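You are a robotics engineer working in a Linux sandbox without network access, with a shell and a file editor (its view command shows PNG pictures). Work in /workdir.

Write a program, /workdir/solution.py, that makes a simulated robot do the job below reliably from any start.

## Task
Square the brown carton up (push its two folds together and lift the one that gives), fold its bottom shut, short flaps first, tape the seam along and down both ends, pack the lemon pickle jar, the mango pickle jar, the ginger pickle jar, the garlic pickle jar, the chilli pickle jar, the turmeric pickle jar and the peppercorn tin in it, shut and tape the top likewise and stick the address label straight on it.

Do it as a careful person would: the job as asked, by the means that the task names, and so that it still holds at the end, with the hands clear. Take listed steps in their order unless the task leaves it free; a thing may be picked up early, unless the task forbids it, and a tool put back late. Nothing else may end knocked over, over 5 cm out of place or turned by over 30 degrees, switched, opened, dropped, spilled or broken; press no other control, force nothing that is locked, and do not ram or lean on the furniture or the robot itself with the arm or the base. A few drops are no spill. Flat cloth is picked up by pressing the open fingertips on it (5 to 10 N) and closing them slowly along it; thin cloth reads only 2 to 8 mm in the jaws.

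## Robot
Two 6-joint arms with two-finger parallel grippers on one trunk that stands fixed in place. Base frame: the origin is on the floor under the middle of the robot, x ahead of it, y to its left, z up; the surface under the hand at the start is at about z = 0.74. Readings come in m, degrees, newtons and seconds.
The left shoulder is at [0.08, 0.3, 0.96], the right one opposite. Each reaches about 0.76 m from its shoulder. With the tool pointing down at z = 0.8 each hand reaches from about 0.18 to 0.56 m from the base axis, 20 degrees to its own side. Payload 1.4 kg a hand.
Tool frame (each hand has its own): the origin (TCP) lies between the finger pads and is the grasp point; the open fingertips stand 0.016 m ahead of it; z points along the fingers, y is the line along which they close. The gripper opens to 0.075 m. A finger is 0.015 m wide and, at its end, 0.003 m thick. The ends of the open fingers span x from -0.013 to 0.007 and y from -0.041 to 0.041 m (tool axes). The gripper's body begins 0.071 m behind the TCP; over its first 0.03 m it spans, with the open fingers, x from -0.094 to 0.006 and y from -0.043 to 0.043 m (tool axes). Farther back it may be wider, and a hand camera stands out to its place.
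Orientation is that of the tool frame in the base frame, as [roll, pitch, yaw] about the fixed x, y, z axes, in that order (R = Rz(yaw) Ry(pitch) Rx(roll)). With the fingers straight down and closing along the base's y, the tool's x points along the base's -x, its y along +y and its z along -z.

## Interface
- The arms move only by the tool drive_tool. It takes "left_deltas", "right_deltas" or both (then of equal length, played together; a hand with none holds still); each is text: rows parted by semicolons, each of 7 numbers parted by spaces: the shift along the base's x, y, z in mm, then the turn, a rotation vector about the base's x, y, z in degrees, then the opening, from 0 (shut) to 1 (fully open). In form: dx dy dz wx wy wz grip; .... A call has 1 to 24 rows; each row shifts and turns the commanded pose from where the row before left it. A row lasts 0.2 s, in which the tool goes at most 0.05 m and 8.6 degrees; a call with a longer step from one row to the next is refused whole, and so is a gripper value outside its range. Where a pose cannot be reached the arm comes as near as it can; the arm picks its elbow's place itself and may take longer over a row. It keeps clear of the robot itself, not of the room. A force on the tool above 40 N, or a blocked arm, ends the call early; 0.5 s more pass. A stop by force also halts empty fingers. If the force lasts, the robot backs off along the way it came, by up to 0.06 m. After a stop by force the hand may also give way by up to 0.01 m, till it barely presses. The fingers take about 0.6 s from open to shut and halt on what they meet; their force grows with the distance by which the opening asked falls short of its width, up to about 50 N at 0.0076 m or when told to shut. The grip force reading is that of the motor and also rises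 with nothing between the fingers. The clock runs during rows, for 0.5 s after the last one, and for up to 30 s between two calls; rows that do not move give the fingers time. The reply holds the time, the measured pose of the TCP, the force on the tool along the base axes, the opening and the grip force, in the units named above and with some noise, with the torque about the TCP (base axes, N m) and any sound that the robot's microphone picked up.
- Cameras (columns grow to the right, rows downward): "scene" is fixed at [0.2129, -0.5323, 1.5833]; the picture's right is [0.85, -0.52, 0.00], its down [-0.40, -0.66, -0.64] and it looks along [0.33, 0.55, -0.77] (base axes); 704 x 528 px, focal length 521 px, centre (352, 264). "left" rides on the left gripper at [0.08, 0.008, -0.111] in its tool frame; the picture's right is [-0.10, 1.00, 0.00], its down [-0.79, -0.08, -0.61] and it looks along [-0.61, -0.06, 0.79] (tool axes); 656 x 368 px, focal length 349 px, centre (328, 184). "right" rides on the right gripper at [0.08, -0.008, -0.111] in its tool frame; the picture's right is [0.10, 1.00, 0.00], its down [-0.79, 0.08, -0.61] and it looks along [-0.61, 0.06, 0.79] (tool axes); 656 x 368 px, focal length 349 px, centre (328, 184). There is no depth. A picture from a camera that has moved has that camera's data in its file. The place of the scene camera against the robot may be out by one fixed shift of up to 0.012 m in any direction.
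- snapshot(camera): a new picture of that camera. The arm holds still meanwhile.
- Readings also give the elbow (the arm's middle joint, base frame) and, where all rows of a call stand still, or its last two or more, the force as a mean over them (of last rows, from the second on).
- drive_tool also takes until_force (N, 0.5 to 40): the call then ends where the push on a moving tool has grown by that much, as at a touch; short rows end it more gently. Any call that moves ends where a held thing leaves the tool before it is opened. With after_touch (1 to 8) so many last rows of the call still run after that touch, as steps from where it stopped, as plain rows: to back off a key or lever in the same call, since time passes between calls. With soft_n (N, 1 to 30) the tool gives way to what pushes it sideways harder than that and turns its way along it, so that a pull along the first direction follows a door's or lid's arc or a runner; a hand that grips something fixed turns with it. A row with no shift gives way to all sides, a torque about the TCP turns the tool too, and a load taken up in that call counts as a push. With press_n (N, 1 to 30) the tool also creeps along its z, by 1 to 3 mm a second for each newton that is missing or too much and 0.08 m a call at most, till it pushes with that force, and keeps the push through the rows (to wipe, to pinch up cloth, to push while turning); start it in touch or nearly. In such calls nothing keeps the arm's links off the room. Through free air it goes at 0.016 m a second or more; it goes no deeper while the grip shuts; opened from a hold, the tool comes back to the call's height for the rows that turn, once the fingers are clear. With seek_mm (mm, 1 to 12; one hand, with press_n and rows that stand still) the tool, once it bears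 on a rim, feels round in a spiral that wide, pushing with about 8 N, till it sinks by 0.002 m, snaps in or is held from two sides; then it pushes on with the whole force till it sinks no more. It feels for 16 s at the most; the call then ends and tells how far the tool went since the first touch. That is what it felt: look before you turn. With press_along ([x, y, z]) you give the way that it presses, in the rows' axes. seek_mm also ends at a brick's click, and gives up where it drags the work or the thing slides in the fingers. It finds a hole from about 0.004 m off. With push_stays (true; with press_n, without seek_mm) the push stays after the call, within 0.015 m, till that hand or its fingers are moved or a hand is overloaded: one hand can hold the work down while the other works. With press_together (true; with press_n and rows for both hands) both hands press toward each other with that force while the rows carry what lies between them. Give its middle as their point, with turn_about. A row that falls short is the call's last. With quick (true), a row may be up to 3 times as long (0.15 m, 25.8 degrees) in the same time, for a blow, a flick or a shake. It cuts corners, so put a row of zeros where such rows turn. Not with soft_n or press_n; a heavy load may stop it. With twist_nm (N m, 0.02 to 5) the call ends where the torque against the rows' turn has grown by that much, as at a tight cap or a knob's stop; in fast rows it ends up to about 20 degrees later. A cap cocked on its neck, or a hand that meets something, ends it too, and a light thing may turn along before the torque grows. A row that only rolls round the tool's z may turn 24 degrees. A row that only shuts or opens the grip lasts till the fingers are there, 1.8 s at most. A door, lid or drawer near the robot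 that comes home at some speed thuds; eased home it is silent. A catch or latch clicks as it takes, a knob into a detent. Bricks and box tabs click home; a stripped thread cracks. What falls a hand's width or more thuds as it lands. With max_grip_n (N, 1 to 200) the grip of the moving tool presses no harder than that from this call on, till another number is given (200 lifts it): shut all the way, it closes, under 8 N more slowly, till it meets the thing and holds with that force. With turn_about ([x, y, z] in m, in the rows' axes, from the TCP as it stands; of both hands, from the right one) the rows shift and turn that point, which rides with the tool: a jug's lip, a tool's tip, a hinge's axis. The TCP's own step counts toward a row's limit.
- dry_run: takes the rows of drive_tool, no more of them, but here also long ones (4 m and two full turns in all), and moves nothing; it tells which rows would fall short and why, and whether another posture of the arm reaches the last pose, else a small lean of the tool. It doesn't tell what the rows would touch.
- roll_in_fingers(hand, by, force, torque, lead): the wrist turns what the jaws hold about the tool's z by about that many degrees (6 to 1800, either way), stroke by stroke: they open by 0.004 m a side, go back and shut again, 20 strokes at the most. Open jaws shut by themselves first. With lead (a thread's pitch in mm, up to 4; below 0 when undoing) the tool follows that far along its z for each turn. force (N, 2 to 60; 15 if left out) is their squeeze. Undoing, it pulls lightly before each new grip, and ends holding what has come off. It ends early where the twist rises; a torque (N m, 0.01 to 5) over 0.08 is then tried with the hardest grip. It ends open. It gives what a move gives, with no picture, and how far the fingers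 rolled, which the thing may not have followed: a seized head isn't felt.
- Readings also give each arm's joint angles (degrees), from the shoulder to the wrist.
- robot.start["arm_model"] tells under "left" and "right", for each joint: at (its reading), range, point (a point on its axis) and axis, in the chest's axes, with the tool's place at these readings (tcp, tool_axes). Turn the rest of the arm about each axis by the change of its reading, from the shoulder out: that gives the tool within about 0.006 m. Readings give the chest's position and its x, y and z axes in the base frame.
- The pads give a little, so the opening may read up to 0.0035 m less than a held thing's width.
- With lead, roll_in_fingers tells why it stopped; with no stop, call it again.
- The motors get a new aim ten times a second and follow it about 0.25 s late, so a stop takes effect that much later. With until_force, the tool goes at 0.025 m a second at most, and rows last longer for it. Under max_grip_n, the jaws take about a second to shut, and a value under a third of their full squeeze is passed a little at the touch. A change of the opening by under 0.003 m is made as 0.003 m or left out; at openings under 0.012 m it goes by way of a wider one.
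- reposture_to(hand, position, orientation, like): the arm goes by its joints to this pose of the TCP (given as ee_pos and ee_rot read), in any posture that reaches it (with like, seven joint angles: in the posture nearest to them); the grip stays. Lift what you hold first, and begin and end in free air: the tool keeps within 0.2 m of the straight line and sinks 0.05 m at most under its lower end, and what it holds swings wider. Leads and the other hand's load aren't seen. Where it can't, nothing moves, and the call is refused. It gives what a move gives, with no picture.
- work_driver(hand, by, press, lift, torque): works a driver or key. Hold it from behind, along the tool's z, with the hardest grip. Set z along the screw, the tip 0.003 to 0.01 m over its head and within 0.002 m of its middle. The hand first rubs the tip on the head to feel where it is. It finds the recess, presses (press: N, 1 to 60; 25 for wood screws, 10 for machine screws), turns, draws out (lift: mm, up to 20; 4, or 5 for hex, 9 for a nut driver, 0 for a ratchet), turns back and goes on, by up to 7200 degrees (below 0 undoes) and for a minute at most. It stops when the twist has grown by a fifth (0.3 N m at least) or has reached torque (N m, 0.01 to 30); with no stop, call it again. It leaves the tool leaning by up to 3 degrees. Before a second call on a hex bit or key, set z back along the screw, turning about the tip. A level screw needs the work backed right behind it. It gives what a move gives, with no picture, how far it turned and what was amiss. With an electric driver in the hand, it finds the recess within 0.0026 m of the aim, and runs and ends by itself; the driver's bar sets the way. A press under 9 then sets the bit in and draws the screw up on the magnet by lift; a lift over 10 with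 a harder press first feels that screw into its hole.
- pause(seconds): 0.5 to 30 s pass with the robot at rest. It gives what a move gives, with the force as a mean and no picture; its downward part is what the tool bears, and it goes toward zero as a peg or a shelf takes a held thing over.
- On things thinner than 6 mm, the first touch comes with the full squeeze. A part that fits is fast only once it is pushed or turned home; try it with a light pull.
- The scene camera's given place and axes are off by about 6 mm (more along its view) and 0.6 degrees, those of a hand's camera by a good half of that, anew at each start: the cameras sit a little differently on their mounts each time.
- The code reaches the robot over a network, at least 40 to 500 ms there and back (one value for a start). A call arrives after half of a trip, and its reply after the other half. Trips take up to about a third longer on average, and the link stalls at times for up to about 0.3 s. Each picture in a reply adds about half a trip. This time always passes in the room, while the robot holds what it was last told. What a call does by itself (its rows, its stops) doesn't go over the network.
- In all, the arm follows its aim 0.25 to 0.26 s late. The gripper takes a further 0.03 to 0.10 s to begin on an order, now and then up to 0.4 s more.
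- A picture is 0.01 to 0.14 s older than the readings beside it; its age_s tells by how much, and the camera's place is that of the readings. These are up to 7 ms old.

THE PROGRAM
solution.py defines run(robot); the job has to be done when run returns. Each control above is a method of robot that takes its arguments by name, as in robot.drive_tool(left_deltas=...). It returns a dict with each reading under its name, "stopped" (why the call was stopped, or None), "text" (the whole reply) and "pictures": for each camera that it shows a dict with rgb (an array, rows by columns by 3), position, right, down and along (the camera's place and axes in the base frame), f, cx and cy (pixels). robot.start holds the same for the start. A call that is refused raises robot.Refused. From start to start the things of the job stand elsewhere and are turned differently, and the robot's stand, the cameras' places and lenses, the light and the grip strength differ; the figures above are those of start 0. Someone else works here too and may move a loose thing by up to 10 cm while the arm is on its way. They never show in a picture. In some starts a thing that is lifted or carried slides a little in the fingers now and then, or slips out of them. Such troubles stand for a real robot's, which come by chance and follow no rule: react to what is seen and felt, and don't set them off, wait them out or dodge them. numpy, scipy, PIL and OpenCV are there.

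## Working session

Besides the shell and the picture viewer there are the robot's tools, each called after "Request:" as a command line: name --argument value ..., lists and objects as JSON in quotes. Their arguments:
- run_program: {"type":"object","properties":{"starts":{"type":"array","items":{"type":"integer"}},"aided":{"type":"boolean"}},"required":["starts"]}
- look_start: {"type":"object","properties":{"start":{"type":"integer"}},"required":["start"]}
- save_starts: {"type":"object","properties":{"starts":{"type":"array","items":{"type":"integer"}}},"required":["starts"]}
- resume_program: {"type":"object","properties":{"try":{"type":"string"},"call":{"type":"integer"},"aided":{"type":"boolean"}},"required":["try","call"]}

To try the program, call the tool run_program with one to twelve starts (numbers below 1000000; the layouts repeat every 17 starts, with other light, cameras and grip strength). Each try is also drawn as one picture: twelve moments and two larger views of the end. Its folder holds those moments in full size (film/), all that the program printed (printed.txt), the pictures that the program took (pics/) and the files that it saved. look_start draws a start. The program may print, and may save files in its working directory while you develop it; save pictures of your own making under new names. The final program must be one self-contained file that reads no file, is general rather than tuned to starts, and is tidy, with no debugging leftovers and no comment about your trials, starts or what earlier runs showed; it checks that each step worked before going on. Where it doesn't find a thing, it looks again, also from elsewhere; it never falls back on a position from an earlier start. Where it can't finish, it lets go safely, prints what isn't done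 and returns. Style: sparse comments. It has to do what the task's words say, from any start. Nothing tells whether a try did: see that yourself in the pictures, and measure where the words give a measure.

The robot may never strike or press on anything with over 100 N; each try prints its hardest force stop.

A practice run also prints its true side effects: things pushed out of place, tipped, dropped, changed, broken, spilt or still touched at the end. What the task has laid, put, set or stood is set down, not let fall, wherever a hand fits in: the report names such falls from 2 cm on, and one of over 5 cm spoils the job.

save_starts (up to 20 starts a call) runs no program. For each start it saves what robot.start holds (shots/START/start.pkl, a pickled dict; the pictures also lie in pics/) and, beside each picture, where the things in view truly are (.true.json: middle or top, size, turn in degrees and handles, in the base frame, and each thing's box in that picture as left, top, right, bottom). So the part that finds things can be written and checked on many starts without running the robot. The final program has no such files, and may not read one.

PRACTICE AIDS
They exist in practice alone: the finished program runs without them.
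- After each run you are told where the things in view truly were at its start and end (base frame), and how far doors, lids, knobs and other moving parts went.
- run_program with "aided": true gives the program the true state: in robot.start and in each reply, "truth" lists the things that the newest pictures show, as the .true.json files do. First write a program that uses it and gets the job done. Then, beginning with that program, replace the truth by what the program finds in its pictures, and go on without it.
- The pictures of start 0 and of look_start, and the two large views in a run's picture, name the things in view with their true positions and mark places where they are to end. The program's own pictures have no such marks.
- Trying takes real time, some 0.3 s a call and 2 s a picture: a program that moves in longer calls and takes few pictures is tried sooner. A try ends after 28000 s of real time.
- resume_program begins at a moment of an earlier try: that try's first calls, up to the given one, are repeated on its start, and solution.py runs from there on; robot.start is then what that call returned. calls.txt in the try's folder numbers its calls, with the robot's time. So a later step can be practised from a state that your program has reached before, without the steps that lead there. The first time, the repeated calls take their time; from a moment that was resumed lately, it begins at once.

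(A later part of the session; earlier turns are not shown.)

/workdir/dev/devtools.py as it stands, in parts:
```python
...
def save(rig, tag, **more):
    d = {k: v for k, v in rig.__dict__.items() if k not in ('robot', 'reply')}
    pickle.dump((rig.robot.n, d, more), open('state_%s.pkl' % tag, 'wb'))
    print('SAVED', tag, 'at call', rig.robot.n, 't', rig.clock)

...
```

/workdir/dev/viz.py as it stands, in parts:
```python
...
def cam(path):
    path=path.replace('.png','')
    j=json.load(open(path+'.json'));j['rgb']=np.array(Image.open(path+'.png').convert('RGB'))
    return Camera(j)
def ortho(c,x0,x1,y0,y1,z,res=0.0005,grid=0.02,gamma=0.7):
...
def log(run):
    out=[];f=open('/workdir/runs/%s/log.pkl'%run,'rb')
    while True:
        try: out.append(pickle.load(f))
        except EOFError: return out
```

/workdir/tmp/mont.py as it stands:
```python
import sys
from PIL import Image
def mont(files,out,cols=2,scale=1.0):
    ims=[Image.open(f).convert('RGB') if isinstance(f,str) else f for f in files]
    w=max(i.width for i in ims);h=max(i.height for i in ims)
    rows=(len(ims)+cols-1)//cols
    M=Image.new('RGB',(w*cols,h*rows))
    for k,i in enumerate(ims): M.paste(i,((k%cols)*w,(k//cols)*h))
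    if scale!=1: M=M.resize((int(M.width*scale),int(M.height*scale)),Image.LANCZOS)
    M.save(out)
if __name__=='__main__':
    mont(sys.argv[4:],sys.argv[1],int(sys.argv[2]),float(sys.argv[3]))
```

```bash
cd /workdir; ls runs/00[2-4]*/pics/*.png | tr '\n' ' '; ls tmp | tr '\n' ' '; python - <<'E'
import sys,glob,json; sys.path.insert(0,'dev')
for f in sorted(glob.glob('runs/00[2-4]*/log.pkl')): print(f)
from viz import *
import os
for r in sorted(os.listdir('runs')):
    if not os.path.exists('runs/%s/log.pkl'%r): continue
    for n,name,a,rr in log(r):
        for t in rr.get('truth',[]):
            if 'gun' in t['name'] or 'tape' in t['name']: print(r,n,a,t)
E
```

```text
runs/002_start6/pics/000_left.png runs/002_start6/pics/000_right.png runs/002_start6/pics/000_scene.png runs/003_start6/pics/000_left.png runs/003_start6/pics/000_right.png runs/003_start6/pics/000_scene.png runs/003_start6/pics/004_right.png runs/003_start6/pics/005_scene.png runs/004_start6/pics/000_left.png runs/004_start6/pics/000_right.png runs/004_start6/pics/000_scene.png runs/004_start6/pics/002_right.png runs/004_start6/pics/008_right.png runs/004_start6/pics/010_right.png runs/004_start6/pics/013_right.png runs/004_start6/pics/016_right.png runs/004_start6/pics/018_right.png runs/004_start6/pics/022_left.png runs/004_start6/pics/023_right.png runs/004_start6/pics/024_scene.png runs/004_start6/pics/026_left.png runs/004_start6/pics/027_right.png runs/004_start6/pics/030_left.png a.png b.png c.png d.png m.png m.sh mont.py runs/004_start6/log.pkl
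004_start6 1 {'right_deltas': '23.991 -30.912 -5.541 -0.842 0.613 -0.050 1.0000;20.226 -33.101 -5.345 -0.704 0.780 -0.048 1.0000;16.267 -34.828 -5.163 -0.541 0.924 -0.047 1.0000;12.173 -36.080 -4.999 -0.357 1.041 -0.049 1.0000;8.000 -36.847 -4.855 -0.155 1.128 -0.052 1.0000;3.804 -37.129 -4.732 0.061 1.185 -0.057 1.0000;-0.358 -36.929 -4.632 0.285 1.207 -0.064 1.0000;-4.432 -36.258 -4.555 0.514 1.195 -0.073 1.0000;-8.364 -35.135 -4.503 0.742 1.148 -0.084 1.0000;-12.106 -33.581 -4.475 0.965 1.067 -0.096 1.0000', 'left_deltas': '12.400 27.100 22.200 -0.700 0.200 -0.001 1.0000;0.000 0.000 0.000 0.000 0.000 0.000 1.0000;0.000 0.000 0.000 0.000 0.000 0.000 1.0000;0.000 0.000 0.000 0.000 0.000 0.000 1.0000;0.000 0.000 0.000 0.000 0.000 0.000 1.0000;0.000 0.000 0.000 0.000 0.000 0.000 1.0000;0.000 0.000 0.000 0.000 0.000 0.000 1.0000;0.000 0.000 0.000 0.000 0.000 0.000 1.0000;0.000 0.000 0.000 0.000 0.000 0.000 1.0000;0.000 0.000 0.000 0.000 0.000 0.000 1.0000'} {'name': 'red tape gun', 'centre': [0.433, -0.37, 0.769], 'size': [0.307, 0.125, 0.058], 'yaw': 0.0, 'tilt': 0, 'foot_top_z': [0.74, 0.798], 'handles': [[0.34, -0.387, 0.769]]}
004_start6 2 {'camera': 'right'} {'name': 'red tape gun', 'centre': [0.433, -0.37, 0.769], 'size': [0.307, 0.125, 0.058], 'yaw': 0.0, 'tilt': 0, 'foot_top_z': [0.74, 0.798], 'handles': [[0.34, -0.387, 0.769]]}
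004_start6 3 {'right_deltas': '0.000 0.000 0.000 0.000 0.000 0.000 1.0000'} {'name': 'red tape gun', 'centre': [0.433, -0.37, 0.769], 'size': [0.307, 0.125, 0.058], 'yaw': 0.0, 'tilt': 0, 'foot_top_z': [0.74, 0.798], 'handles': [[0.34, -0.387, 0.769]]}
004_start6 4 {'right_deltas': '0.000 0.000 0.000 0.000 0.000 0.000 1.0000'} {'name': 'red tape gun', 'centre': [0.433, -0.37, 0.769], 'size': [0.307, 0.125, 0.058], 'yaw': 0.0, 'tilt': 0, 'foot_top_z': [0.74, 0.798], 'handles': [[0.34, -0.387, 0.769]]}
004_start6 5 {'right_deltas': '0.000 0.000 0.000 0.000 0.000 0.000 1.0000'} {'name': 'red tape gun', 'centre': [0.433, -0.37, 0.769], 'size': [0.307, 0.125, 0.058], 'yaw': 0.0, 'tilt': 0, 'foot_top_z': [0.74, 0.798], 'handles': [[0.34, -0.387, 0.769]]}
004_start6 6 {'right_deltas': '39.161 -6.267 -7.892 -0.055 -1.999 -0.030 1.0000;37.026 -5.187 -11.251 -0.028 -2.000 -0.014 1.0000;34.426 -4.042 -14.332 -0.001 -2.000 0.001 1.0000;31.399 -2.856 -17.079 0.026 -2.000 0.018 1.0000;27.989 -1.648 -19.445 0.052 -2.000 0.034 1.0000'} {'name': 'red tape gun', 'centre': [0.433, -0.37, 0.769], 'size': [0.307, 0.125, 0.058], 'yaw': 0.0, 'tilt': 0, 'foot_top_z': [0.74, 0.798], 'handles': [[0.34, -0.387, 0.769]]}
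004_start6 7 {'camera': 'right'} {'name': 'red tape gun', 'centre': [0.433, -0.37, 0.769], 'size': [0.307, 0.125, 0.058], 'yaw': 0.0, 'tilt': 0, 'foot_top_z': [0.74, 0.798], 'handles': [[0.34, -0.387, 0.769]]}
004_start6 8 {'right_deltas': '-11.788 3.873 -5.802 0.144 6.669 -0.146 1.0000;-15.298 4.363 -4.396 0.006 6.669 0.008 1.0000;-18.635 4.715 -2.749 -0.113 6.662 0.169 1.0000'} {'name': 'red tape gun', 'centre': [0.433, -0.37, 0.769], 'size': [0.307, 0.125, 0.058], 'yaw': 0.0, 'tilt': 0, 'foot_top_z': [0.74, 0.798], 'handles': [[0.34, -0.387, 0.769]]}
004_start6 9 {'camera': 'right'} {'name': 'red tape gun', 'centre': [0.433, -0.37, 0.769], 'size': [0.307, 0.125, 0.058], 'yaw': 0.0, 'tilt': 0, 'foot_top_z': [0.74, 0.798], 'handles': [[0.34, -0.387, 0.769]]}
004_start6 10 {'right_deltas': '3.754 -0.283 1.903 -2.225 -1.647 -7.178 1.0000;3.879 -0.372 1.782 -2.060 -1.620 -7.230 1.0000;3.998 -0.537 1.699 -1.894 -1.598 -7.277 1.0000;4.097 -0.773 1.657 -1.726 -1.581 -7.318 1.0000;4.163 -1.076 1.655 -1.557 -1.570 -7.354 1.0000;4.183 -1.439 1.691 -1.386 -1.563 -7.385 1.0000;4.145 -1.854 1.762 -1.216 -1.561 -7.410 1.0000;4.039 -2.312 1.866 -1.044 -1.565 -7.429 1.0000;3.856 -2.803 1.995 -0.873 -1.574 -7.442 1.0000;3.589 -3.314 2.146 -0.702 -1.587 -7.450 1.0000;3.234 -3.835 2.310 -0.531 -1.606 -7.453 1.0000;2.786 -4.353 2.481 -0.360 -1.630 -7.449 1.0000'} {'name': 'red tape gun', 'centre': [0.433, -0.37, 0.769], 'size': [0.307, 0.125, 0.058], 'yaw': 0.0, 'tilt': 0, 'foot_top_z': [0.74, 0.798], 'handles': [[0.34, -0.387, 0.769]]}
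004_start6 11 {'camera': 'right'} {'name': 'red tape gun', 'centre': [0.433, -0.37, 0.769], 'size': [0.307, 0.125, 0.058], 'yaw': 0.0, 'tilt': 0, 'foot_top_z': [0.74, 0.798], 'handles': [[0.34, -0.387, 0.769]]}
004_start6 12 {'right_deltas': '-4.151 8.004 0.040 -0.000 -0.000 8.095 1.0000;-4.197 7.158 0.036 -0.000 -0.000 8.095 1.0000;-4.122 6.335 0.032 0.000 0.000 8.095 1.0000;-3.931 5.551 0.028 -0.000 -0.000 8.095 1.0000;-3.631 4.822 0.024 -0.000 -0.000 8.095 1.0000;-3.231 4.163 0.020 -0.000 -0.000 8.095 1.0000;-2.743 3.588 0.016 -0.000 -0.000 8.095 1.0000;-2.179 3.107 0.012 0.000 0.000 8.095 1.0000;-1.555 2.731 0.008 -0.000 -0.000 8.095 1.0000;-0.885 2.467 0.004 0.000 0.000 8.095 1.0000;-0.187 2.319 0.000 0.000 0.000 8.095 1.0000;0.522 2.292 -0.004 0.000 -0.000 8.095 1.0000;1.226 2.385 -0.008 0.000 -0.000 8.095 1.0000;1.905 2.596 -0.012 0.000 0.000 8.095 1.0000;2.545 2.920 -0.016 0.000 -0.000 8.095 1.0000;3.129 3.351 -0.020 -0.000 -0.000 8.095 1.0000;3.641 3.880 -0.024 -0.000 -0.000 8.095 1.0000;4.070 4.495 -0.028 -0.000 0.000 8.095 1.0000;4.402 5.183 -0.032 0.000 0.000 8.095 1.0000;4.628 5.930 -0.036 0.000 -0.000 8.095 1.0000;4.741 6.721 -0.041 -0.000 0.000 8.095 1.0000'} {'name': 'red tape gun', 'centre': [0.433, -0.37, 0.769], 'size': [0.307, 0.125, 0.058], 'yaw': 0.0, 'tilt': 0, 'foot_top_z': [0.74, 0.798], 'handles': [[0.34, -0.387, 0.769]]}
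004_start6 13 {'camera': 'right'} {'name': 'red tape gun', 'centre': [0.433, -0.37, 0.769], 'size': [0.307, 0.125, 0.058], 'yaw': 0.0, 'tilt': 0, 'foot_top_z': [0.74, 0.798], 'handles': [[0.34, -0.387, 0.769]]}
004_start6 14 {'right_deltas': '9.164 -0.255 4.192 0.113 -0.994 -8.001 1.0000;8.320 0.391 3.748 0.243 -0.989 -7.999 1.0000;7.566 1.008 3.309 0.373 -0.986 -7.994 1.0000;6.897 1.582 2.880 0.503 -0.983 -7.986 1.0000;6.306 2.099 2.469 0.632 -0.982 -7.976 1.0000;5.783 2.546 2.081 0.762 -0.982 -7.964 1.0000;5.317 2.914 1.720 0.891 -0.984 -7.950 1.0000;4.895 3.194 1.390 1.020 -0.986 -7.933 1.0000;4.505 3.378 1.093 1.149 -0.990 -7.914 1.0000;4.130 3.464 0.831 1.277 -0.995 -7.893 1.0000'} {'name': 'red tape gun', 'centre': [0.433, -0.37, 0.769], 'size': [0.307, 0.125, 0.058], 'yaw': 0.0, 'tilt': 0, 'foot_top_z': [0.74, 0.798], 'handles': [[0.34, -0.387, 0.769]]}
004_start6 15 {'camera': 'right'} {'name': 'red tape gun', 'centre': [0.433, -0.37, 0.769], 'size': [0.307, 0.125, 0.058], 'yaw': 0.0, 'tilt': 0, 'foot_top_z': [0.74, 0.798], 'handles': [[0.34, -0.387, 0.769]]}
004_start6 27 {'right_deltas': '7.449 -31.892 6.840 -0.000 0.000 0.000 0.0000;1.954 -33.306 4.873 0.000 -0.000 -0.000 0.0000;-3.606 -33.873 2.741 0.000 -0.000 0.000 0.0000;-9.096 -33.598 0.467 0.000 -0.000 0.000 0.0000;-14.386 -32.508 -1.924 -0.000 0.000 -0.000 0.0000;-19.351 -30.648 -4.406 0.000 -0.000 0.000 0.0000;-23.878 -28.085 -6.951 0.000 -0.000 0.000 0.0000;-27.863 -24.900 -9.529 -0.000 0.000 0.000 0.0000;-31.223 -21.190 -12.109 0.000 -0.000 -0.000 0.0000;5.328 0.188 -38.036 0.000 -0.000 0.000 0.0000;-0.115 -0.004 -36.926 -0.000 0.000 -0.000 0.0000;-5.213 -0.184 -35.038 0.000 -0.000 0.000 0.0000'} {'name': 'red tape gun', 'centre': [0.433, -0.37, 0.769], 'size': [0.307, 0.125, 0.058], 'yaw': 0.0, 'tilt':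 0, 'foot_top_z': [0.74, 0.798], 'handles': [[0.34, -0.387, 0.769]]}
004_start6 28 {'right_deltas': '0.000 0.000 -5.000 0.000 0.000 0.000 0.0000;0.000 0.000 0.000 0.000 0.000 0.000 0.0000;0.000 0.000 0.000 0.000 0.000 0.000 0.0000'} {'name': 'red tape gun', 'centre': [0.433, -0.37, 0.769], 'size': [0.307, 0.125, 0.058], 'yaw': 0.0, 'tilt': 0, 'foot_top_z': [0.74, 0.798], 'handles': [[0.34, -0.387, 0.769]]}
004_start6 29 {'right_deltas': '0.000 0.000 -5.000 0.000 0.000 0.000 0.0000;0.000 0.000 0.000 0.000 0.000 0.000 0.0000;0.000 0.000 0.000 0.000 0.000 0.000 0.0000'} {'name': 'red tape gun', 'centre': [0.433, -0.37, 0.769], 'size': [0.307, 0.125, 0.058], 'yaw': 0.0, 'tilt': 0, 'foot_top_z': [0.74, 0.798], 'handles': [[0.34, -0.387, 0.769]]}
004_start6 30 {'right_deltas': '0.000 0.000 -5.000 0.000 0.000 0.000 0.0000;0.000 0.000 0.000 0.000 0.000 0.000 0.0000;0.000 0.000 0.000 0.000 0.000 0.000 0.0000'} {'name': 'red tape gun', 'centre': [0.433, -0.37, 0.769], 'size': [0.307, 0.125, 0.058], 'yaw': 0.0, 'tilt': 0, 'foot_top_z': [0.74, 0.798], 'handles': [[0.34, -0.387, 0.769]]}
004_start6 31 {'right_deltas': '0.000 0.000 -5.000 0.000 0.000 0.000 0.0000;0.000 0.000 0.000 0.000 0.000 0.000 0.0000;0.000 0.000 0.000 0.000 0.000 0.000 0.0000'} {'name': 'red tape gun', 'centre': [0.433, -0.37, 0.769], 'size': [0.307, 0.125, 0.058], 'yaw': 0.0, 'tilt': 0, 'foot_top_z': [0.74, 0.798], 'handles': [[0.34, -0.387, 0.769]]}
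004_start6 32 {'right_deltas': '0.000 0.000 -5.000 0.000 0.000 0.000 0.0000;0.000 0.000 0.000 0.000 0.000 0.000 0.0000;0.000 0.000 0.000 0.000 0.000 0.000 0.0000'} {'name': 'red tape gun', 'centre': [0.433, -0.37, 0.769], 'size': [0.307, 0.125, 0.058], 'yaw': 0.0, 'tilt': 0, 'foot_top_z': [0.74, 0.798], 'handles': [[0.34, -0.387, 0.769]]}
004_start6 33 {'right_deltas': '0.000 0.000 -5.000 0.000 0.000 0.000 0.0000;0.000 0.000 0.000 0.000 0.000 0.000 0.0000;0.000 0.000 0.000 0.000 0.000 0.000 0.0000'} {'name': 'red tape gun', 'centre': [0.433, -0.37, 0.769], 'size': [0.307, 0.125, 0.058], 'yaw': 0.0, 'tilt': 0, 'foot_top_z': [0.74, 0.798], 'handles': [[0.34, -0.387, 0.769]]}
004_start6 34 {'right_deltas': '0.000 0.000 -5.000 0.000 0.000 0.000 0.0000;0.000 0.000 0.000 0.000 0.000 0.000 0.0000;0.000 0.000 0.000 0.000 0.000 0.000 0.0000'} {'name': 'red tape gun', 'centre': [0.433, -0.37, 0.769], 'size': [0.307, 0.125, 0.058], 'yaw': 0.0, 'tilt': 0, 'foot_top_z': [0.74, 0.798], 'handles': [[0.34, -0.387, 0.769]]}
004_start6 35 {'right_deltas': '0.000 0.000 -5.000 0.000 0.000 0.000 0.0000;0.000 0.000 0.000 0.000 0.000 0.000 0.0000;0.000 0.000 0.000 0.000 0.000 0.000 0.0000'} {'name': 'red tape gun', 'centre': [0.433, -0.37, 0.769], 'size': [0.307, 0.125, 0.058], 'yaw': 0.0, 'tilt': 0, 'foot_top_z': [0.74, 0.798], 'handles': [[0.34, -0.387, 0.769]]}
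004_start6 36 {'right_deltas': '0.000 0.000 -5.000 0.000 0.000 0.000 0.0000;0.000 0.000 0.000 0.000 0.000 0.000 0.0000;0.000 0.000 0.000 0.000 0.000 0.000 0.0000'} {'name': 'red tape gun', 'centre': [0.433, -0.37, 0.769], 'size': [0.307, 0.125, 0.058], 'yaw': 0.0, 'tilt': 0, 'foot_top_z': [0.74, 0.798], 'handles': [[0.34, -0.387, 0.769]]}
004_start6 37 {'right_deltas': '0.000 0.000 -5.000 0.000 0.000 0.000 0.0000;0.000 0.000 0.000 0.000 0.000 0.000 0.0000;0.000 0.000 0.000 0.000 0.000 0.000 0.0000'} {'name': 'red tape gun', 'centre': [0.433, -0.37, 0.769], 'size': [0.307, 0.125, 0.058], 'yaw': 0.0, 'tilt': 0, 'foot_top_z': [0.74, 0.798], 'handles': [[0.34, -0.387, 0.769]]}
004_start6 38 {'right_deltas': '0.000 0.000 0.000 0.000 0.000 0.000 0.0000;0.000 0.000 0.000 0.000 0.000 0.000 0.0000;0.000 0.000 0.000 0.000 0.000 0.000 0.0000'} {'name': 'red tape gun', 'centre': [0.433, -0.37, 0.769], 'size': [0.307, 0.125, 0.058], 'yaw': 0.0, 'tilt': 0, 'foot_top_z': [0.74, 0.798], 'handles': [[0.34, -0.387, 0.769]]}
004_start6 39 {'right_deltas': '0.000 0.000 25.000 0.000 0.000 0.000 0.0000;0.000 0.000 25.000 0.000 0.000 0.000 0.0000;0.000 0.000 0.000 0.000 0.000 0.000 0.0000;0.000 0.000 0.000 0.000 0.000 0.000 0.0000'} {'name': 'red tape gun', 'centre': [0.433, -0.37, 0.769], 'size': [0.307, 0.125, 0.058], 'yaw': 0.0, 'tilt': 0, 'foot_top_z': [0.74, 0.798], 'handles': [[0.34, -0.387, 0.769]]}
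004_start6 40 {'right_deltas': '0.000 0.000 -30.000 0.000 0.000 0.000 0.0000;0.000 0.000 -30.000 0.000 0.000 0.000 0.0000', 'until_force': 5} {'name': 'red tape gun', 'centre': [0.433, -0.37, 0.769], 'size': [0.307, 0.125, 0.058], 'yaw': 0.0, 'tilt': 0, 'foot_top_z': [0.74, 0.798], 'handles': [[0.34, -0.387, 0.769]]}
004_start6 41 {'right_deltas': '0.000 0.000 0.000 0.000 0.000 0.000 0.0000;0.000 0.000 0.000 0.000 0.000 0.000 0.0000;0.000 0.000 0.000 0.000 0.000 0.000 0.0000'} {'name': 'red tape gun', 'centre': [0.433, -0.37, 0.769], 'size': [0.307, 0.125, 0.058], 'yaw': 0.0, 'tilt': 0, 'foot_top_z': [0.74, 0.798], 'handles': [[0.34, -0.387, 0.769]]}
004_start6 42 {'right_deltas': '0.000 0.000 25.000 0.000 0.000 0.000 0.0000;0.000 0.000 25.000 0.000 0.000 0.000 0.0000;0.000 0.000 0.000 0.000 0.000 0.000 0.0000;0.000 0.000 0.000 0.000 0.000 0.000 0.0000'} {'name': 'red tape gun', 'centre': [0.433, -0.37, 0.769], 'size': [0.307, 0.125, 0.058], 'yaw': 0.0, 'tilt': 0, 'foot_top_z': [0.74, 0.798], 'handles': [[0.34, -0.387, 0.769]]}
005_start6 1 {'left_deltas': '34.473 -21.794 -15.257 -5.140 -0.214 0.136 0.0000;32.749 -22.176 -18.112 -5.143 -0.094 0.059 0.0000;30.436 -22.301 -20.842 -5.143 0.025 -0.024 0.0000;27.565 -22.152 -23.389 -5.140 0.143 -0.114 0.0000;24.177 -21.714 -25.699 -5.133 0.259 -0.209 0.0000;0.000 0.000 0.000 0.000 0.000 0.000 0.0000;0.000 0.000 0.000 0.000 0.000 0.000 0.0000;0.000 0.000 0.000 0.000 0.000 0.000 0.0000', 'right_deltas': '28.085 -18.095 -11.791 1.122 1.004 -0.032 0.0000;26.606 -21.455 -12.111 1.310 0.768 -0.036 0.0000;24.697 -24.656 -12.434 1.461 0.506 -0.044 0.0000;22.381 -27.639 -12.756 1.572 0.223 -0.057 0.0000;19.688 -30.352 -13.072 1.641 -0.075 -0.073 0.0000;16.656 -32.745 -13.378 1.665 -0.383 -0.093 0.0000;13.329 -34.776 -13.669 1.643 -0.695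 -0.117 0.0000;9.757 -36.409 -13.938 1.576 -1.004 -0.145 0.0000'} {'name': 'red tape gun', 'centre': [0.433, -0.37, 0.769], 'size': [0.307, 0.125, 0.058], 'yaw': 0.0, 'tilt': 0, 'foot_top_z': [0.74, 0.798], 'handles': [[0.34, -0.387, 0.769]]}
005_start6 2 {'hand': 'left', 'position': [0.437, 0.1627618921878512, 0.8645009245925864], 'orientation': [-155.0, 0.0, 179.99999999999997], 'like': [9.036750852232041, 37.73896730402523, 0.0, 84.45333384751227, 53.61872156073832, 65.33117808338861, 9.953120086338837]} {'name': 'red tape gun', 'centre': [0.433, -0.37, 0.769], 'size': [0.307, 0.125, 0.058], 'yaw': 0.0, 'tilt': 0, 'foot_top_z': [0.74, 0.798], 'handles': [[0.34, -0.387, 0.769]]}
005_start6 3 {'camera': 'left'} {'name': 'red tape gun', 'centre': [0.433, -0.37, 0.769], 'size': [0.307, 0.125, 0.058], 'yaw': 0.0, 'tilt': 0, 'foot_top_z': [0.74, 0.798], 'handles': [[0.34, -0.387, 0.769]]}
< truncated lines 36-59 >
... 0.130 0.0000;-1.221 5.320 2.382 1.211 0.310 0.130 0.0000;-1.221 5.320 2.382 1.211 0.310 0.130 0.0000;0.000 0.000 0.000 0.000 0.000 0.000 0.0000;0.000 0.000 0.000 0.000 0.000 0.000 0.0000'} {'name': 'red tape gun', 'centre': [0.433, -0.37, 0.769], 'size': [0.307, 0.125, 0.058], 'yaw': 0.0, 'tilt': 0, 'foot_top_z': [0.74, 0.798], 'handles': [[0.34, -0.387, 0.769]]}
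007_start6 21 {'camera': 'right'} {'name': 'red tape gun', 'centre': [0.433, -0.37, 0.769], 'size': [0.307, 0.125, 0.058], 'yaw': 0.0, 'tilt': 0, 'foot_top_z': [0.74, 0.798], 'handles': [[0.34, -0.387, 0.769]]}
007_start6 22 {'left_deltas': '-1.718 -4.441 3.100 -1.071 0.308 -0.352 0.0000;-1.718 -4.441 3.100 -1.071 0.308 -0.352 0.0000;-1.718 -4.441 3.100 -1.071 0.308 -0.352 0.0000;0.000 0.000 0.000 0.000 0.000 0.000 0.0000;0.000 0.000 0.000 0.000 0.000 0.000 0.0000', 'right_deltas': '-1.369 5.125 2.590 1.203 0.349 0.147 0.0000;-1.369 5.125 2.590 1.203 0.349 0.147 0.0000;-1.369 5.125 2.590 1.203 0.349 0.147 0.0000;0.000 0.000 0.000 0.000 0.000 0.000 0.0000;0.000 0.000 0.000 0.000 0.000 0.000 0.0000'} {'name': 'red tape gun', 'centre': [0.433, -0.37, 0.769], 'size': [0.307, 0.125, 0.058], 'yaw': 0.0, 'tilt': 0, 'foot_top_z': [0.74, 0.798], 'handles': [[0.34, -0.387, 0.769]]}
007_start6 23 {'camera': 'right'} {'name': 'red tape gun', 'centre': [0.433, -0.37, 0.769], 'size': [0.307, 0.125, 0.058], 'yaw': 0.0, 'tilt': 0, 'foot_top_z': [0.74, 0.798], 'handles': [[0.34, -0.387, 0.769]]}
007_start6 24 {'camera': 'left'} {'name': 'red tape gun', 'centre': [0.433, -0.37, 0.769], 'size': [0.307, 0.125, 0.058], 'yaw': 0.0, 'tilt': 0, 'foot_top_z': [0.74, 0.798], 'handles': [[0.34, -0.387, 0.769]]}
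007_start6 25 {'camera': 'scene'} {'name': 'red tape gun', 'centre': [0.433, -0.37, 0.769], 'size': [0.307, 0.125, 0.058], 'yaw': 0.0, 'tilt': 0, 'foot_top_z': [0.74, 0.798], 'handles': [[0.34, -0.387, 0.769]]}
008_start6 10 {'left_deltas': '0.000 -6.000 0.000 0.000 0.000 0.000 0.0000;0.000 -6.000 0.000 0.000 0.000 0.000 0.0000;0.000 -6.000 0.000 0.000 0.000 0.000 0.0000', 'right_deltas': '0.000 3.667 1.667 0.000 0.000 0.000 0.0000;0.000 3.667 1.667 0.000 0.000 0.000 0.0000;0.000 3.667 1.667 0.000 0.000 0.000 0.0000'} {'name': 'red tape gun', 'centre': [0.433, -0.37, 0.769], 'size': [0.307, 0.125, 0.058], 'yaw': 0.0, 'tilt': 0, 'foot_top_z': [0.74, 0.798], 'handles': [[0.34, -0.387, 0.769]]}
008_start6 11 {'left_deltas': '-0.994 -3.394 0.086 -0.590 0.162 -0.169 0.0000;-0.994 -3.394 0.086 -0.590 0.162 -0.169 0.0000;-0.994 -3.394 0.086 -0.590 0.162 -0.169 0.0000;-0.994 -3.394 0.086 -0.590 0.162 -0.169 0.0000', 'right_deltas': '-0.204 7.527 0.051 0.929 0.058 0.040 0.0000;-0.204 7.527 0.051 0.929 0.058 0.040 0.0000;-0.204 7.527 0.051 0.929 0.058 0.040 0.0000;-0.204 7.527 0.051 0.929 0.058 0.040 0.0000'} {'name': 'red tape gun', 'centre': [0.433, -0.37, 0.769], 'size': [0.307, 0.125, 0.058], 'yaw': 0.0, 'tilt': 0, 'foot_top_z': [0.74, 0.798], 'handles': [[0.34, -0.387, 0.769]]}
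008_start6 12 {'left_deltas': '-1.563 -8.266 3.822 -1.654 0.272 -0.382 0.0000;-1.563 -8.266 3.822 -1.654 0.272 -0.382 0.0000;-1.563 -8.266 3.822 -1.654 0.272 -0.382 0.0000;-1.563 -8.266 3.822 -1.654 0.272 -0.382 0.0000;-1.563 -8.266 3.822 -1.654 0.272 -0.382 0.0000;-1.563 -8.266 3.822 -1.654 0.272 -0.382 0.0000;-1.563 -8.266 3.822 -1.654 0.272 -0.382 0.0000;-1.563 -8.266 3.822 -1.654 0.272 -0.382 0.0000;-1.563 -8.266 3.822 -1.654 0.272 -0.382 0.0000;0.000 0.000 0.000 0.000 0.000 0.000 0.0000;0.000 0.000 0.000 0.000 0.000 0.000 0.0000', 'right_deltas': '-1.143 9.166 2.677 1.842 0.290 0.136 0.0000;-1.143 9.166 2.677 1.842 0.290 0.136 0.0000;-1.143 9.166 2.677 1.842 0.290 0.136 0.0000;-1.143 9.166 2.677 1.842 0.290 0.136 0.0000;-1.143 9.166 2.677 1.842 0.290 0.136 0.0000;-1.143 9.166 2.677 1.842 0.290 0.136 0.0000;-1.143 9.166 2.677 1.842 0.290 0.136 0.0000;-1.143 9.166 2.677 1.842 0.290 0.136 0.0000;-1.143 9.166 2.677 1.842 0.290 0.136 0.0000;0.000 0.000 0.000 0.000 0.000 0.000 0.0000;0.000 0.000 0.000 0.000 0.000 0.000 0.0000'} {'name': 'red tape gun', 'centre': [0.433, -0.37, 0.769], 'size': [0.307, 0.125, 0.058], 'yaw': 0.0, 'tilt': 0, 'foot_top_z': [0.74, 0.798], 'handles': [[0.34, -0.387, 0.769]]}
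008_start6 13 {'left_deltas': '0.252 -0.357 0.956 -0.146 -0.035 0.002 0.0000;0.252 -0.357 0.956 -0.146 -0.035 0.002 0.0000;0.000 0.000 0.000 0.000 0.000 0.000 0.0000;0.000 0.000 0.000 0.000 0.000 0.000 0.0000', 'right_deltas': '0.813 0.653 7.300 0.237 -0.175 -0.033 0.0000;0.813 0.653 7.300 0.237 -0.175 -0.033 0.0000;0.000 0.000 0.000 0.000 0.000 0.000 0.0000;0.000 0.000 0.000 0.000 0.000 0.000 0.0000'} {'name': 'red tape gun', 'centre': [0.433, -0.37, 0.769], 'size': [0.307, 0.125, 0.058], 'yaw': 0.0, 'tilt': 0, 'foot_top_z': [0.74, 0.798], 'handles': [[0.34, -0.387, 0.769]]}
008_start6 14 {'left_deltas': '0.386 -0.478 1.403 -0.206 -0.056 0.005 0.0000;0.386 -0.478 1.403 -0.206 -0.056 0.005 0.0000;0.000 0.000 0.000 0.000 0.000 0.000 0.0000;0.000 0.000 0.000 0.000 0.000 0.000 0.0000', 'right_deltas': '-0.515 -0.411 6.380 -0.129 0.088 0.012 0.0000;-0.515 -0.411 6.380 -0.129 0.088 0.012 0.0000;0.000 0.000 0.000 0.000 0.000 0.000 0.0000;0.000 0.000 0.000 0.000 0.000 0.000 0.0000'} {'name': 'red tape gun', 'centre': [0.433, -0.37, 0.769], 'size': [0.307, 0.125, 0.058], 'yaw': 0.0, 'tilt': 0, 'foot_top_z': [0.74, 0.798], 'handles': [[0.34, -0.387, 0.769]]}
008_start6 15 {'left_deltas': '0.441 -0.429 1.493 -0.206 -0.066 0.010 0.0000;0.441 -0.429 1.493 -0.206 -0.066 0.010 0.0000;0.441 -0.429 1.493 -0.206 -0.066 0.010 0.0000;0.000 0.000 0.000 0.000 0.000 0.000 0.0000;0.000 0.000 0.000 0.000 0.000 0.000 0.0000', 'right_deltas': '-0.475 -0.541 7.030 -0.165 0.098 0.012 0.0000;-0.475 -0.541 7.030 -0.165 0.098 0.012 0.0000;-0.475 -0.541 7.030 -0.165 0.098 0.012 0.0000;0.000 0.000 0.000 0.000 0.000 0.000 0.0000;0.000 0.000 0.000 0.000 0.000 0.000 0.0000'} {'name': 'red tape gun', 'centre': [0.433, -0.37, 0.769], 'size': [0.307, 0.125, 0.058], 'yaw': 0.0, 'tilt': 0, 'foot_top_z': [0.74,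 0.798], 'handles': [[0.34, -0.387, 0.769]]}
008_start6 16 {'camera': 'right'} {'name': 'red tape gun', 'centre': [0.433, -0.37, 0.769], 'size': [0.307, 0.125, 0.058], 'yaw': 0.0, 'tilt': 0, 'foot_top_z': [0.74, 0.798], 'handles': [[0.34, -0.387, 0.769]]}
008_start6 17 {'left_deltas': '1.273 8.043 -4.840 1.801 -0.227 0.385 0.0000;1.273 8.043 -4.840 1.801 -0.227 0.385 0.0000;1.273 8.043 -4.840 1.801 -0.227 0.385 0.0000;1.273 8.043 -4.840 1.801 -0.227 0.385 0.0000;1.273 8.043 -4.840 1.801 -0.227 0.385 0.0000;1.273 8.043 -4.840 1.801 -0.227 0.385 0.0000;1.273 8.043 -4.840 1.801 -0.227 0.385 0.0000;1.273 8.043 -4.840 1.801 -0.227 0.385 0.0000;1.273 8.043 -4.840 1.801 -0.227 0.385 0.0000', 'right_deltas': '1.237 -8.484 -8.050 -1.811 -0.305 -0.132 0.0000;1.237 -8.484 -8.050 -1.811 -0.305 -0.132 0.0000;1.237 -8.484 -8.050 -1.811 -0.305 -0.132 0.0000;1.237 -8.484 -8.050 -1.811 -0.305 -0.132 0.0000;1.237 -8.484 -8.050 -1.811 -0.305 -0.132 0.0000;1.237 -8.484 -8.050 -1.811 -0.305 -0.132 0.0000;1.237 -8.484 -8.050 -1.811 -0.305 -0.132 0.0000;1.237 -8.484 -8.050 -1.811 -0.305 -0.132 0.0000;1.237 -8.484 -8.050 -1.811 -0.305 -0.132 0.0000'} {'name': 'red tape gun', 'centre': [0.433, -0.37, 0.769], 'size': [0.307, 0.125, 0.058], 'yaw': 0.0, 'tilt': 0, 'foot_top_z': [0.74, 0.798], 'handles': [[0.34, -0.387, 0.769]]}
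008_start6 18 {'left_deltas': '0.998 4.636 -0.094 0.586 -0.159 0.171 0.0000;0.998 4.636 -0.094 0.586 -0.159 0.171 0.0000;0.998 4.636 -0.094 0.586 -0.159 0.171 0.0000;0.998 4.636 -0.094 0.586 -0.159 0.171 0.0000', 'right_deltas': '0.199 -7.805 0.011 -4.428 -0.061 -0.036 0.0000;0.199 -7.805 0.011 -4.428 -0.061 -0.036 0.0000;0.199 -7.805 0.011 -4.428 -0.061 -0.036 0.0000;0.199 -7.805 0.011 -4.428 -0.061 -0.036 0.0000'} {'name': 'red tape gun', 'centre': [0.433, -0.37, 0.769], 'size': [0.307, 0.125, 0.058], 'yaw': 0.0, 'tilt': 0, 'foot_top_z': [0.74, 0.798], 'handles': [[0.34, -0.387, 0.769]]}
008_start6 19 {'left_deltas': '-0.994 -3.394 0.086 -0.590 0.162 -0.169 0.0000;-0.994 -3.394 0.086 -0.590 0.162 -0.169 0.0000;-0.994 -3.394 0.086 -0.590 0.162 -0.169 0.0000;-0.994 -3.394 0.086 -0.590 0.162 -0.169 0.0000', 'right_deltas': '0.032 7.758 -0.443 0.958 -0.016 0.015 0.0000;0.032 7.758 -0.443 0.958 -0.016 0.015 0.0000;0.032 7.758 -0.443 0.958 -0.016 0.015 0.0000;0.032 7.758 -0.443 0.958 -0.016 0.015 0.0000'} {'name': 'red tape gun', 'centre': [0.433, -0.37, 0.769], 'size': [0.307, 0.125, 0.058], 'yaw': 0.0, 'tilt': 0, 'foot_top_z': [0.74, 0.798], 'handles': [[0.34, -0.387, 0.769]]}
008_start6 20 {'left_deltas': '-1.407 -7.440 3.439 -1.488 0.245 -0.344 0.0000;-1.407 -7.440 3.439 -1.488 0.245 -0.344 0.0000;-1.407 -7.440 3.439 -1.488 0.245 -0.344 0.0000;-1.407 -7.440 3.439 -1.488 0.245 -0.344 0.0000;-1.407 -7.440 3.439 -1.488 0.245 -0.344 0.0000;-1.407 -7.440 3.439 -1.488 0.245 -0.344 0.0000;-1.407 -7.440 3.439 -1.488 0.245 -0.344 0.0000;-1.407 -7.440 3.439 -1.488 0.245 -0.344 0.0000;-1.407 -7.440 3.439 -1.488 0.245 -0.344 0.0000;-1.407 -7.440 3.439 -1.488 0.245 -0.344 0.0000;0.000 0.000 0.000 0.000 0.000 0.000 0.0000;0.000 0.000 0.000 0.000 0.000 0.000 0.0000', 'right_deltas': '-0.676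 8.922 1.654 1.720 0.142 0.091 0.0000;-0.676 8.922 1.654 1.720 0.142 0.091 0.0000;-0.676 8.922 1.654 1.720 0.142 0.091 0.0000;-0.676 8.922 1.654 1.720 0.142 0.091 0.0000;-0.676 8.922 1.654 1.720 0.142 0.091 0.0000;-0.676 8.922 1.654 1.720 0.142 0.091 0.0000;-0.676 8.922 1.654 1.720 0.142 0.091 0.0000;-0.676 8.922 1.654 1.720 0.142 0.091 0.0000;-0.676 8.922 1.654 1.720 0.142 0.091 0.0000;-0.676 8.922 1.654 1.720 0.142 0.091 0.0000;0.000 0.000 0.000 0.000 0.000 0.000 0.0000;0.000 0.000 0.000 0.000 0.000 0.000 0.0000'} {'name': 'red tape gun', 'centre': [0.433, -0.37, 0.769], 'size': [0.307, 0.125, 0.058], 'yaw': 0.0, 'tilt': 0, 'foot_top_z': [0.74, 0.798], 'handles': [[0.34, -0.387, 0.769]]}
008_start6 21 {'left_deltas': '0.252 -0.357 0.956 -0.146 -0.035 0.002 0.0000;0.252 -0.357 0.956 -0.146 -0.035 0.002 0.0000;0.000 0.000 0.000 0.000 0.000 0.000 0.0000;0.000 0.000 0.000 0.000 0.000 0.000 0.0000', 'right_deltas': '0.748 0.214 6.988 0.065 -0.209 0.008 0.0000;0.748 0.214 6.988 0.065 -0.209 0.008 0.0000;0.000 0.000 0.000 0.000 0.000 0.000 0.0000;0.000 0.000 0.000 0.000 0.000 0.000 0.0000'} {'name': 'red tape gun', 'centre': [0.433, -0.37, 0.769], 'size': [0.307, 0.125, 0.058], 'yaw': 0.0, 'tilt': 0, 'foot_top_z': [0.74, 0.798], 'handles': [[0.34, -0.387, 0.769]]}
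008_start6 22 {'left_deltas': '0.386 -0.478 1.403 -0.206 -0.056 0.005 0.0000;0.386 -0.478 1.403 -0.206 -0.056 0.005 0.0000;0.000 0.000 0.000 0.000 0.000 0.000 0.0000;0.000 0.000 0.000 0.000 0.000 0.000 0.0000', 'right_deltas': '-0.706 -0.303 6.422 -0.061 0.130 -0.006 0.0000;-0.706 -0.303 6.422 -0.061 0.130 -0.006 0.0000;0.000 0.000 0.000 0.000 0.000 0.000 0.0000;0.000 0.000 0.000 0.000 0.000 0.000 0.0000'} {'name': 'red tape gun', 'centre': [0.433, -0.37, 0.769], 'size': [0.307, 0.125, 0.058], 'yaw': 0.0, 'tilt': 0, 'foot_top_z': [0.74, 0.798], 'handles': [[0.34, -0.387, 0.769]]}
008_start6 23 {'left_deltas': '0.441 -0.429 1.493 -0.206 -0.066 0.010 0.0000;0.441 -0.429 1.493 -0.206 -0.066 0.010 0.0000;0.441 -0.429 1.493 -0.206 -0.066 0.010 0.0000;0.000 0.000 0.000 0.000 0.000 0.000 0.0000;0.000 0.000 0.000 0.000 0.000 0.000 0.0000', 'right_deltas': '-0.683 -0.424 7.081 -0.092 0.145 -0.008 0.0000;-0.683 -0.424 7.081 -0.092 0.145 -0.008 0.0000;-0.683 -0.424 7.081 -0.092 0.145 -0.008 0.0000;0.000 0.000 0.000 0.000 0.000 0.000 0.0000;0.000 0.000 0.000 0.000 0.000 0.000 0.0000'} {'name': 'red tape gun', 'centre': [0.433, -0.37, 0.769], 'size': [0.307, 0.125, 0.058], 'yaw': 0.0, 'tilt': 0, 'foot_top_z': [0.74, 0.798], 'handles': [[0.34, -0.387, 0.769]]}
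008_start6 24 {'camera': 'right'} {'name': 'red tape gun', 'centre': [0.433, -0.37, 0.769], 'size': [0.307, 0.125, 0.058], 'yaw': 0.0, 'tilt': 0, 'foot_top_z': [0.74, 0.798], 'handles': [[0.34, -0.387, 0.769]]}
008_start6 25 {'left_deltas': '1.273 8.043 -4.840 1.801 -0.227 0.385 0.0000;1.273 8.043 -4.840 1.801 -0.227 0.385 0.0000;1.273 8.043 -4.840 1.801 -0.227 0.385 0.0000;1.273 8.043 -4.840 1.801 -0.227 0.385 0.0000;1.273 8.043 -4.840 1.801 -0.227 0.385 0.0000;1.273 8.043 -4.840 1.801 -0.227 0.385 0.0000;1.273 8.043 -4.840 1.801 -0.227 0.385 0.0000;1.273 8.043 -4.840 1.801 -0.227 0.385 0.0000;1.273 8.043 -4.840 1.801 -0.227 0.385 0.0000', 'right_deltas': '0.971 -9.192 -7.168 -1.881 -0.188 -0.094 0.0000;0.971 -9.192 -7.168 -1.881 -0.188 -0.094 0.0000;0.971 -9.192 -7.168 -1.881 -0.188 -0.094 0.0000;0.971 -9.192 -7.168 -1.881 -0.188 -0.094 0.0000;0.971 -9.192 -7.168 -1.881 -0.188 -0.094 0.0000;0.971 -9.192 -7.168 -1.881 -0.188 -0.094 0.0000;0.971 -9.192 -7.168 -1.881 -0.188 -0.094 0.0000;0.971 -9.192 -7.168 -1.881 -0.188 -0.094 0.0000;0.971 -9.192 -7.168 -1.881 -0.188 -0.094 0.0000'} {'name': 'red tape gun', 'centre': [0.433, -0.37, 0.769], 'size': [0.307, 0.125, 0.058], 'yaw': 0.0, 'tilt': 0, 'foot_top_z': [0.74, 0.798], 'handles': [[0.34, -0.387, 0.769]]}
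008_start6 26 {'left_deltas': '0.665 3.091 -0.062 0.391 -0.106 0.114 0.0000;0.665 3.091 -0.062 0.391 -0.106 0.114 0.0000;0.665 3.091 -0.062 0.391 -0.106 0.114 0.0000;0.665 3.091 -0.062 0.391 -0.106 0.114 0.0000;0.665 3.091 -0.062 0.391 -0.106 0.114 0.0000;0.665 3.091 -0.062 0.391 -0.106 0.114 0.0000', 'right_deltas': '-0.023 -7.104 1.088 3.361 0.013 -0.007 0.0000;-0.023 -7.104 1.088 3.361 0.013 -0.007 0.0000;-0.023 -7.104 1.088 3.361 0.013 -0.007 0.0000;-0.023 -7.104 1.088 3.361 0.013 -0.007 0.0000;-0.023 -7.104 1.088 3.361 0.013 -0.007 0.0000;-0.023 -7.104 1.088 3.361 0.013 -0.007 0.0000'} {'name': 'red tape gun', 'centre': [0.433, -0.37, 0.769], 'size': [0.307, 0.125, 0.058], 'yaw': 0.0, 'tilt': 0, 'foot_top_z': [0.74, 0.798], 'handles': [[0.34, -0.387, 0.769]]}
008_start6 27 {'left_deltas': '-0.994 -3.394 0.086 -0.590 0.162 -0.169 0.0000;-0.994 -3.394 0.086 -0.590 0.162 -0.169 0.0000;-0.994 -3.394 0.086 -0.590 0.162 -0.169 0.0000;-0.994 -3.394 0.086 -0.590 0.162 -0.169 0.0000', 'right_deltas': '-0.353 7.245 0.332 0.884 0.106 0.046 0.0000;-0.353 7.245 0.332 0.884 0.106 0.046 0.0000;-0.353 7.245 0.332 0.884 0.106 0.046 0.0000;-0.353 7.245 0.332 0.884 0.106 0.046 0.0000'} {'name': 'red tape gun', 'centre': [0.433, -0.37, 0.769], 'size': [0.307, 0.125, 0.058], 'yaw': 0.0, 'tilt': 0, 'foot_top_z': [0.74, 0.798], 'handles': [[0.34, -0.387, 0.769]]}
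019_start6 48 {'camera': 'scene'} {'name': 'red tape gun', 'centre': [0.433, -0.371, 0.769], 'size': [0.307, 0.125, 0.058], 'yaw': 0.0, 'tilt': 0, 'foot_top_z': [0.74, 0.798], 'handles': [[0.34, -0.388, 0.769]]}
019_start6 49 {'seconds': 10} {'name': 'red tape gun', 'centre': [0.433, -0.371, 0.769], 'size': [0.307, 0.125, 0.058], 'yaw': 0.0, 'tilt': 0, 'foot_top_z': [0.74, 0.798], 'handles': [[0.34, -0.388, 0.769]]}
019_start6 50 {'camera': 'scene'} {'name': 'red tape gun', 'centre': [0.433, -0.371, 0.769], 'size': [0.307, 0.125, 0.058], 'yaw': 0.0, 'tilt': 0, 'foot_top_z': [0.74, 0.798], 'handles': [[0.34, -0.388, 0.769]]}
```

```bash
cd /workdir; python tmp/mont.py tmp/m.png 2 1.0 runs/004_start6/pics/0{02,08,10,13}_right.png
```

```text
(no output)
```

View /workdir/tmp/m.png

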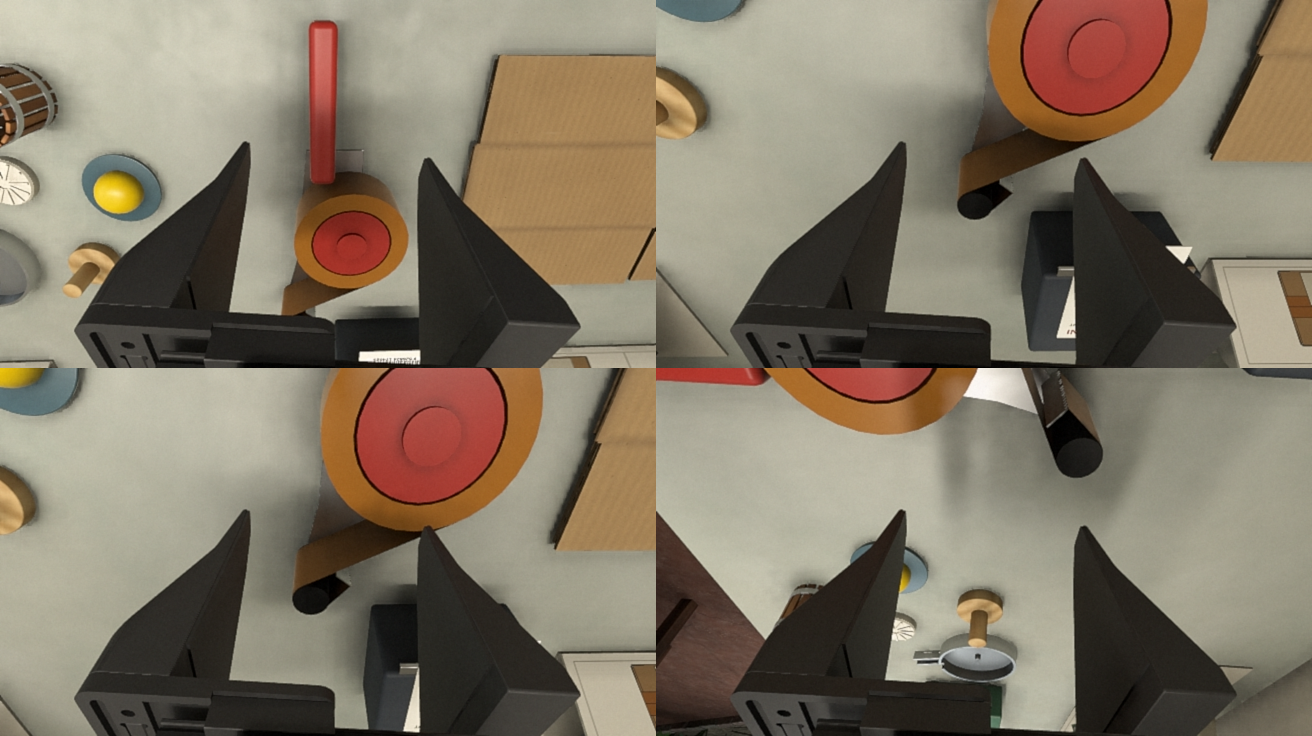

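```bash
cd /workdir; python - <<'E'
import sys; sys.path.insert(0,'dev')
from viz import *
ims=[]
for n in ('008','013','016','018'):
    c=cam('runs/004_start6/pics/%s_right'%n)
    ims.append(ortho(c,0.42,0.62,-0.47,-0.29,0.796,res=0.0005,gamma=0.55))
for n,b in (('013',(300,0,500,130)),('016',(200,0,560,234)),('018',(200,0,560,234))):
    im=Image.open('runs/004_start6/pics/%s_right.png'%n).convert('RGB').crop(b).resize((480,312),Image.BICUBIC)
    ims.append(im.point(lambda v:int(255*(v/255)**0.6)))
W=Image.new('RGB',(1440,712))
for i in range(4): W.paste(ims[i],(i*360,0))
for i in range(3): W.paste(ims[4+i],(i*480,400))
W.save('tmp/m.png')
E
```

```text
(no output)
```

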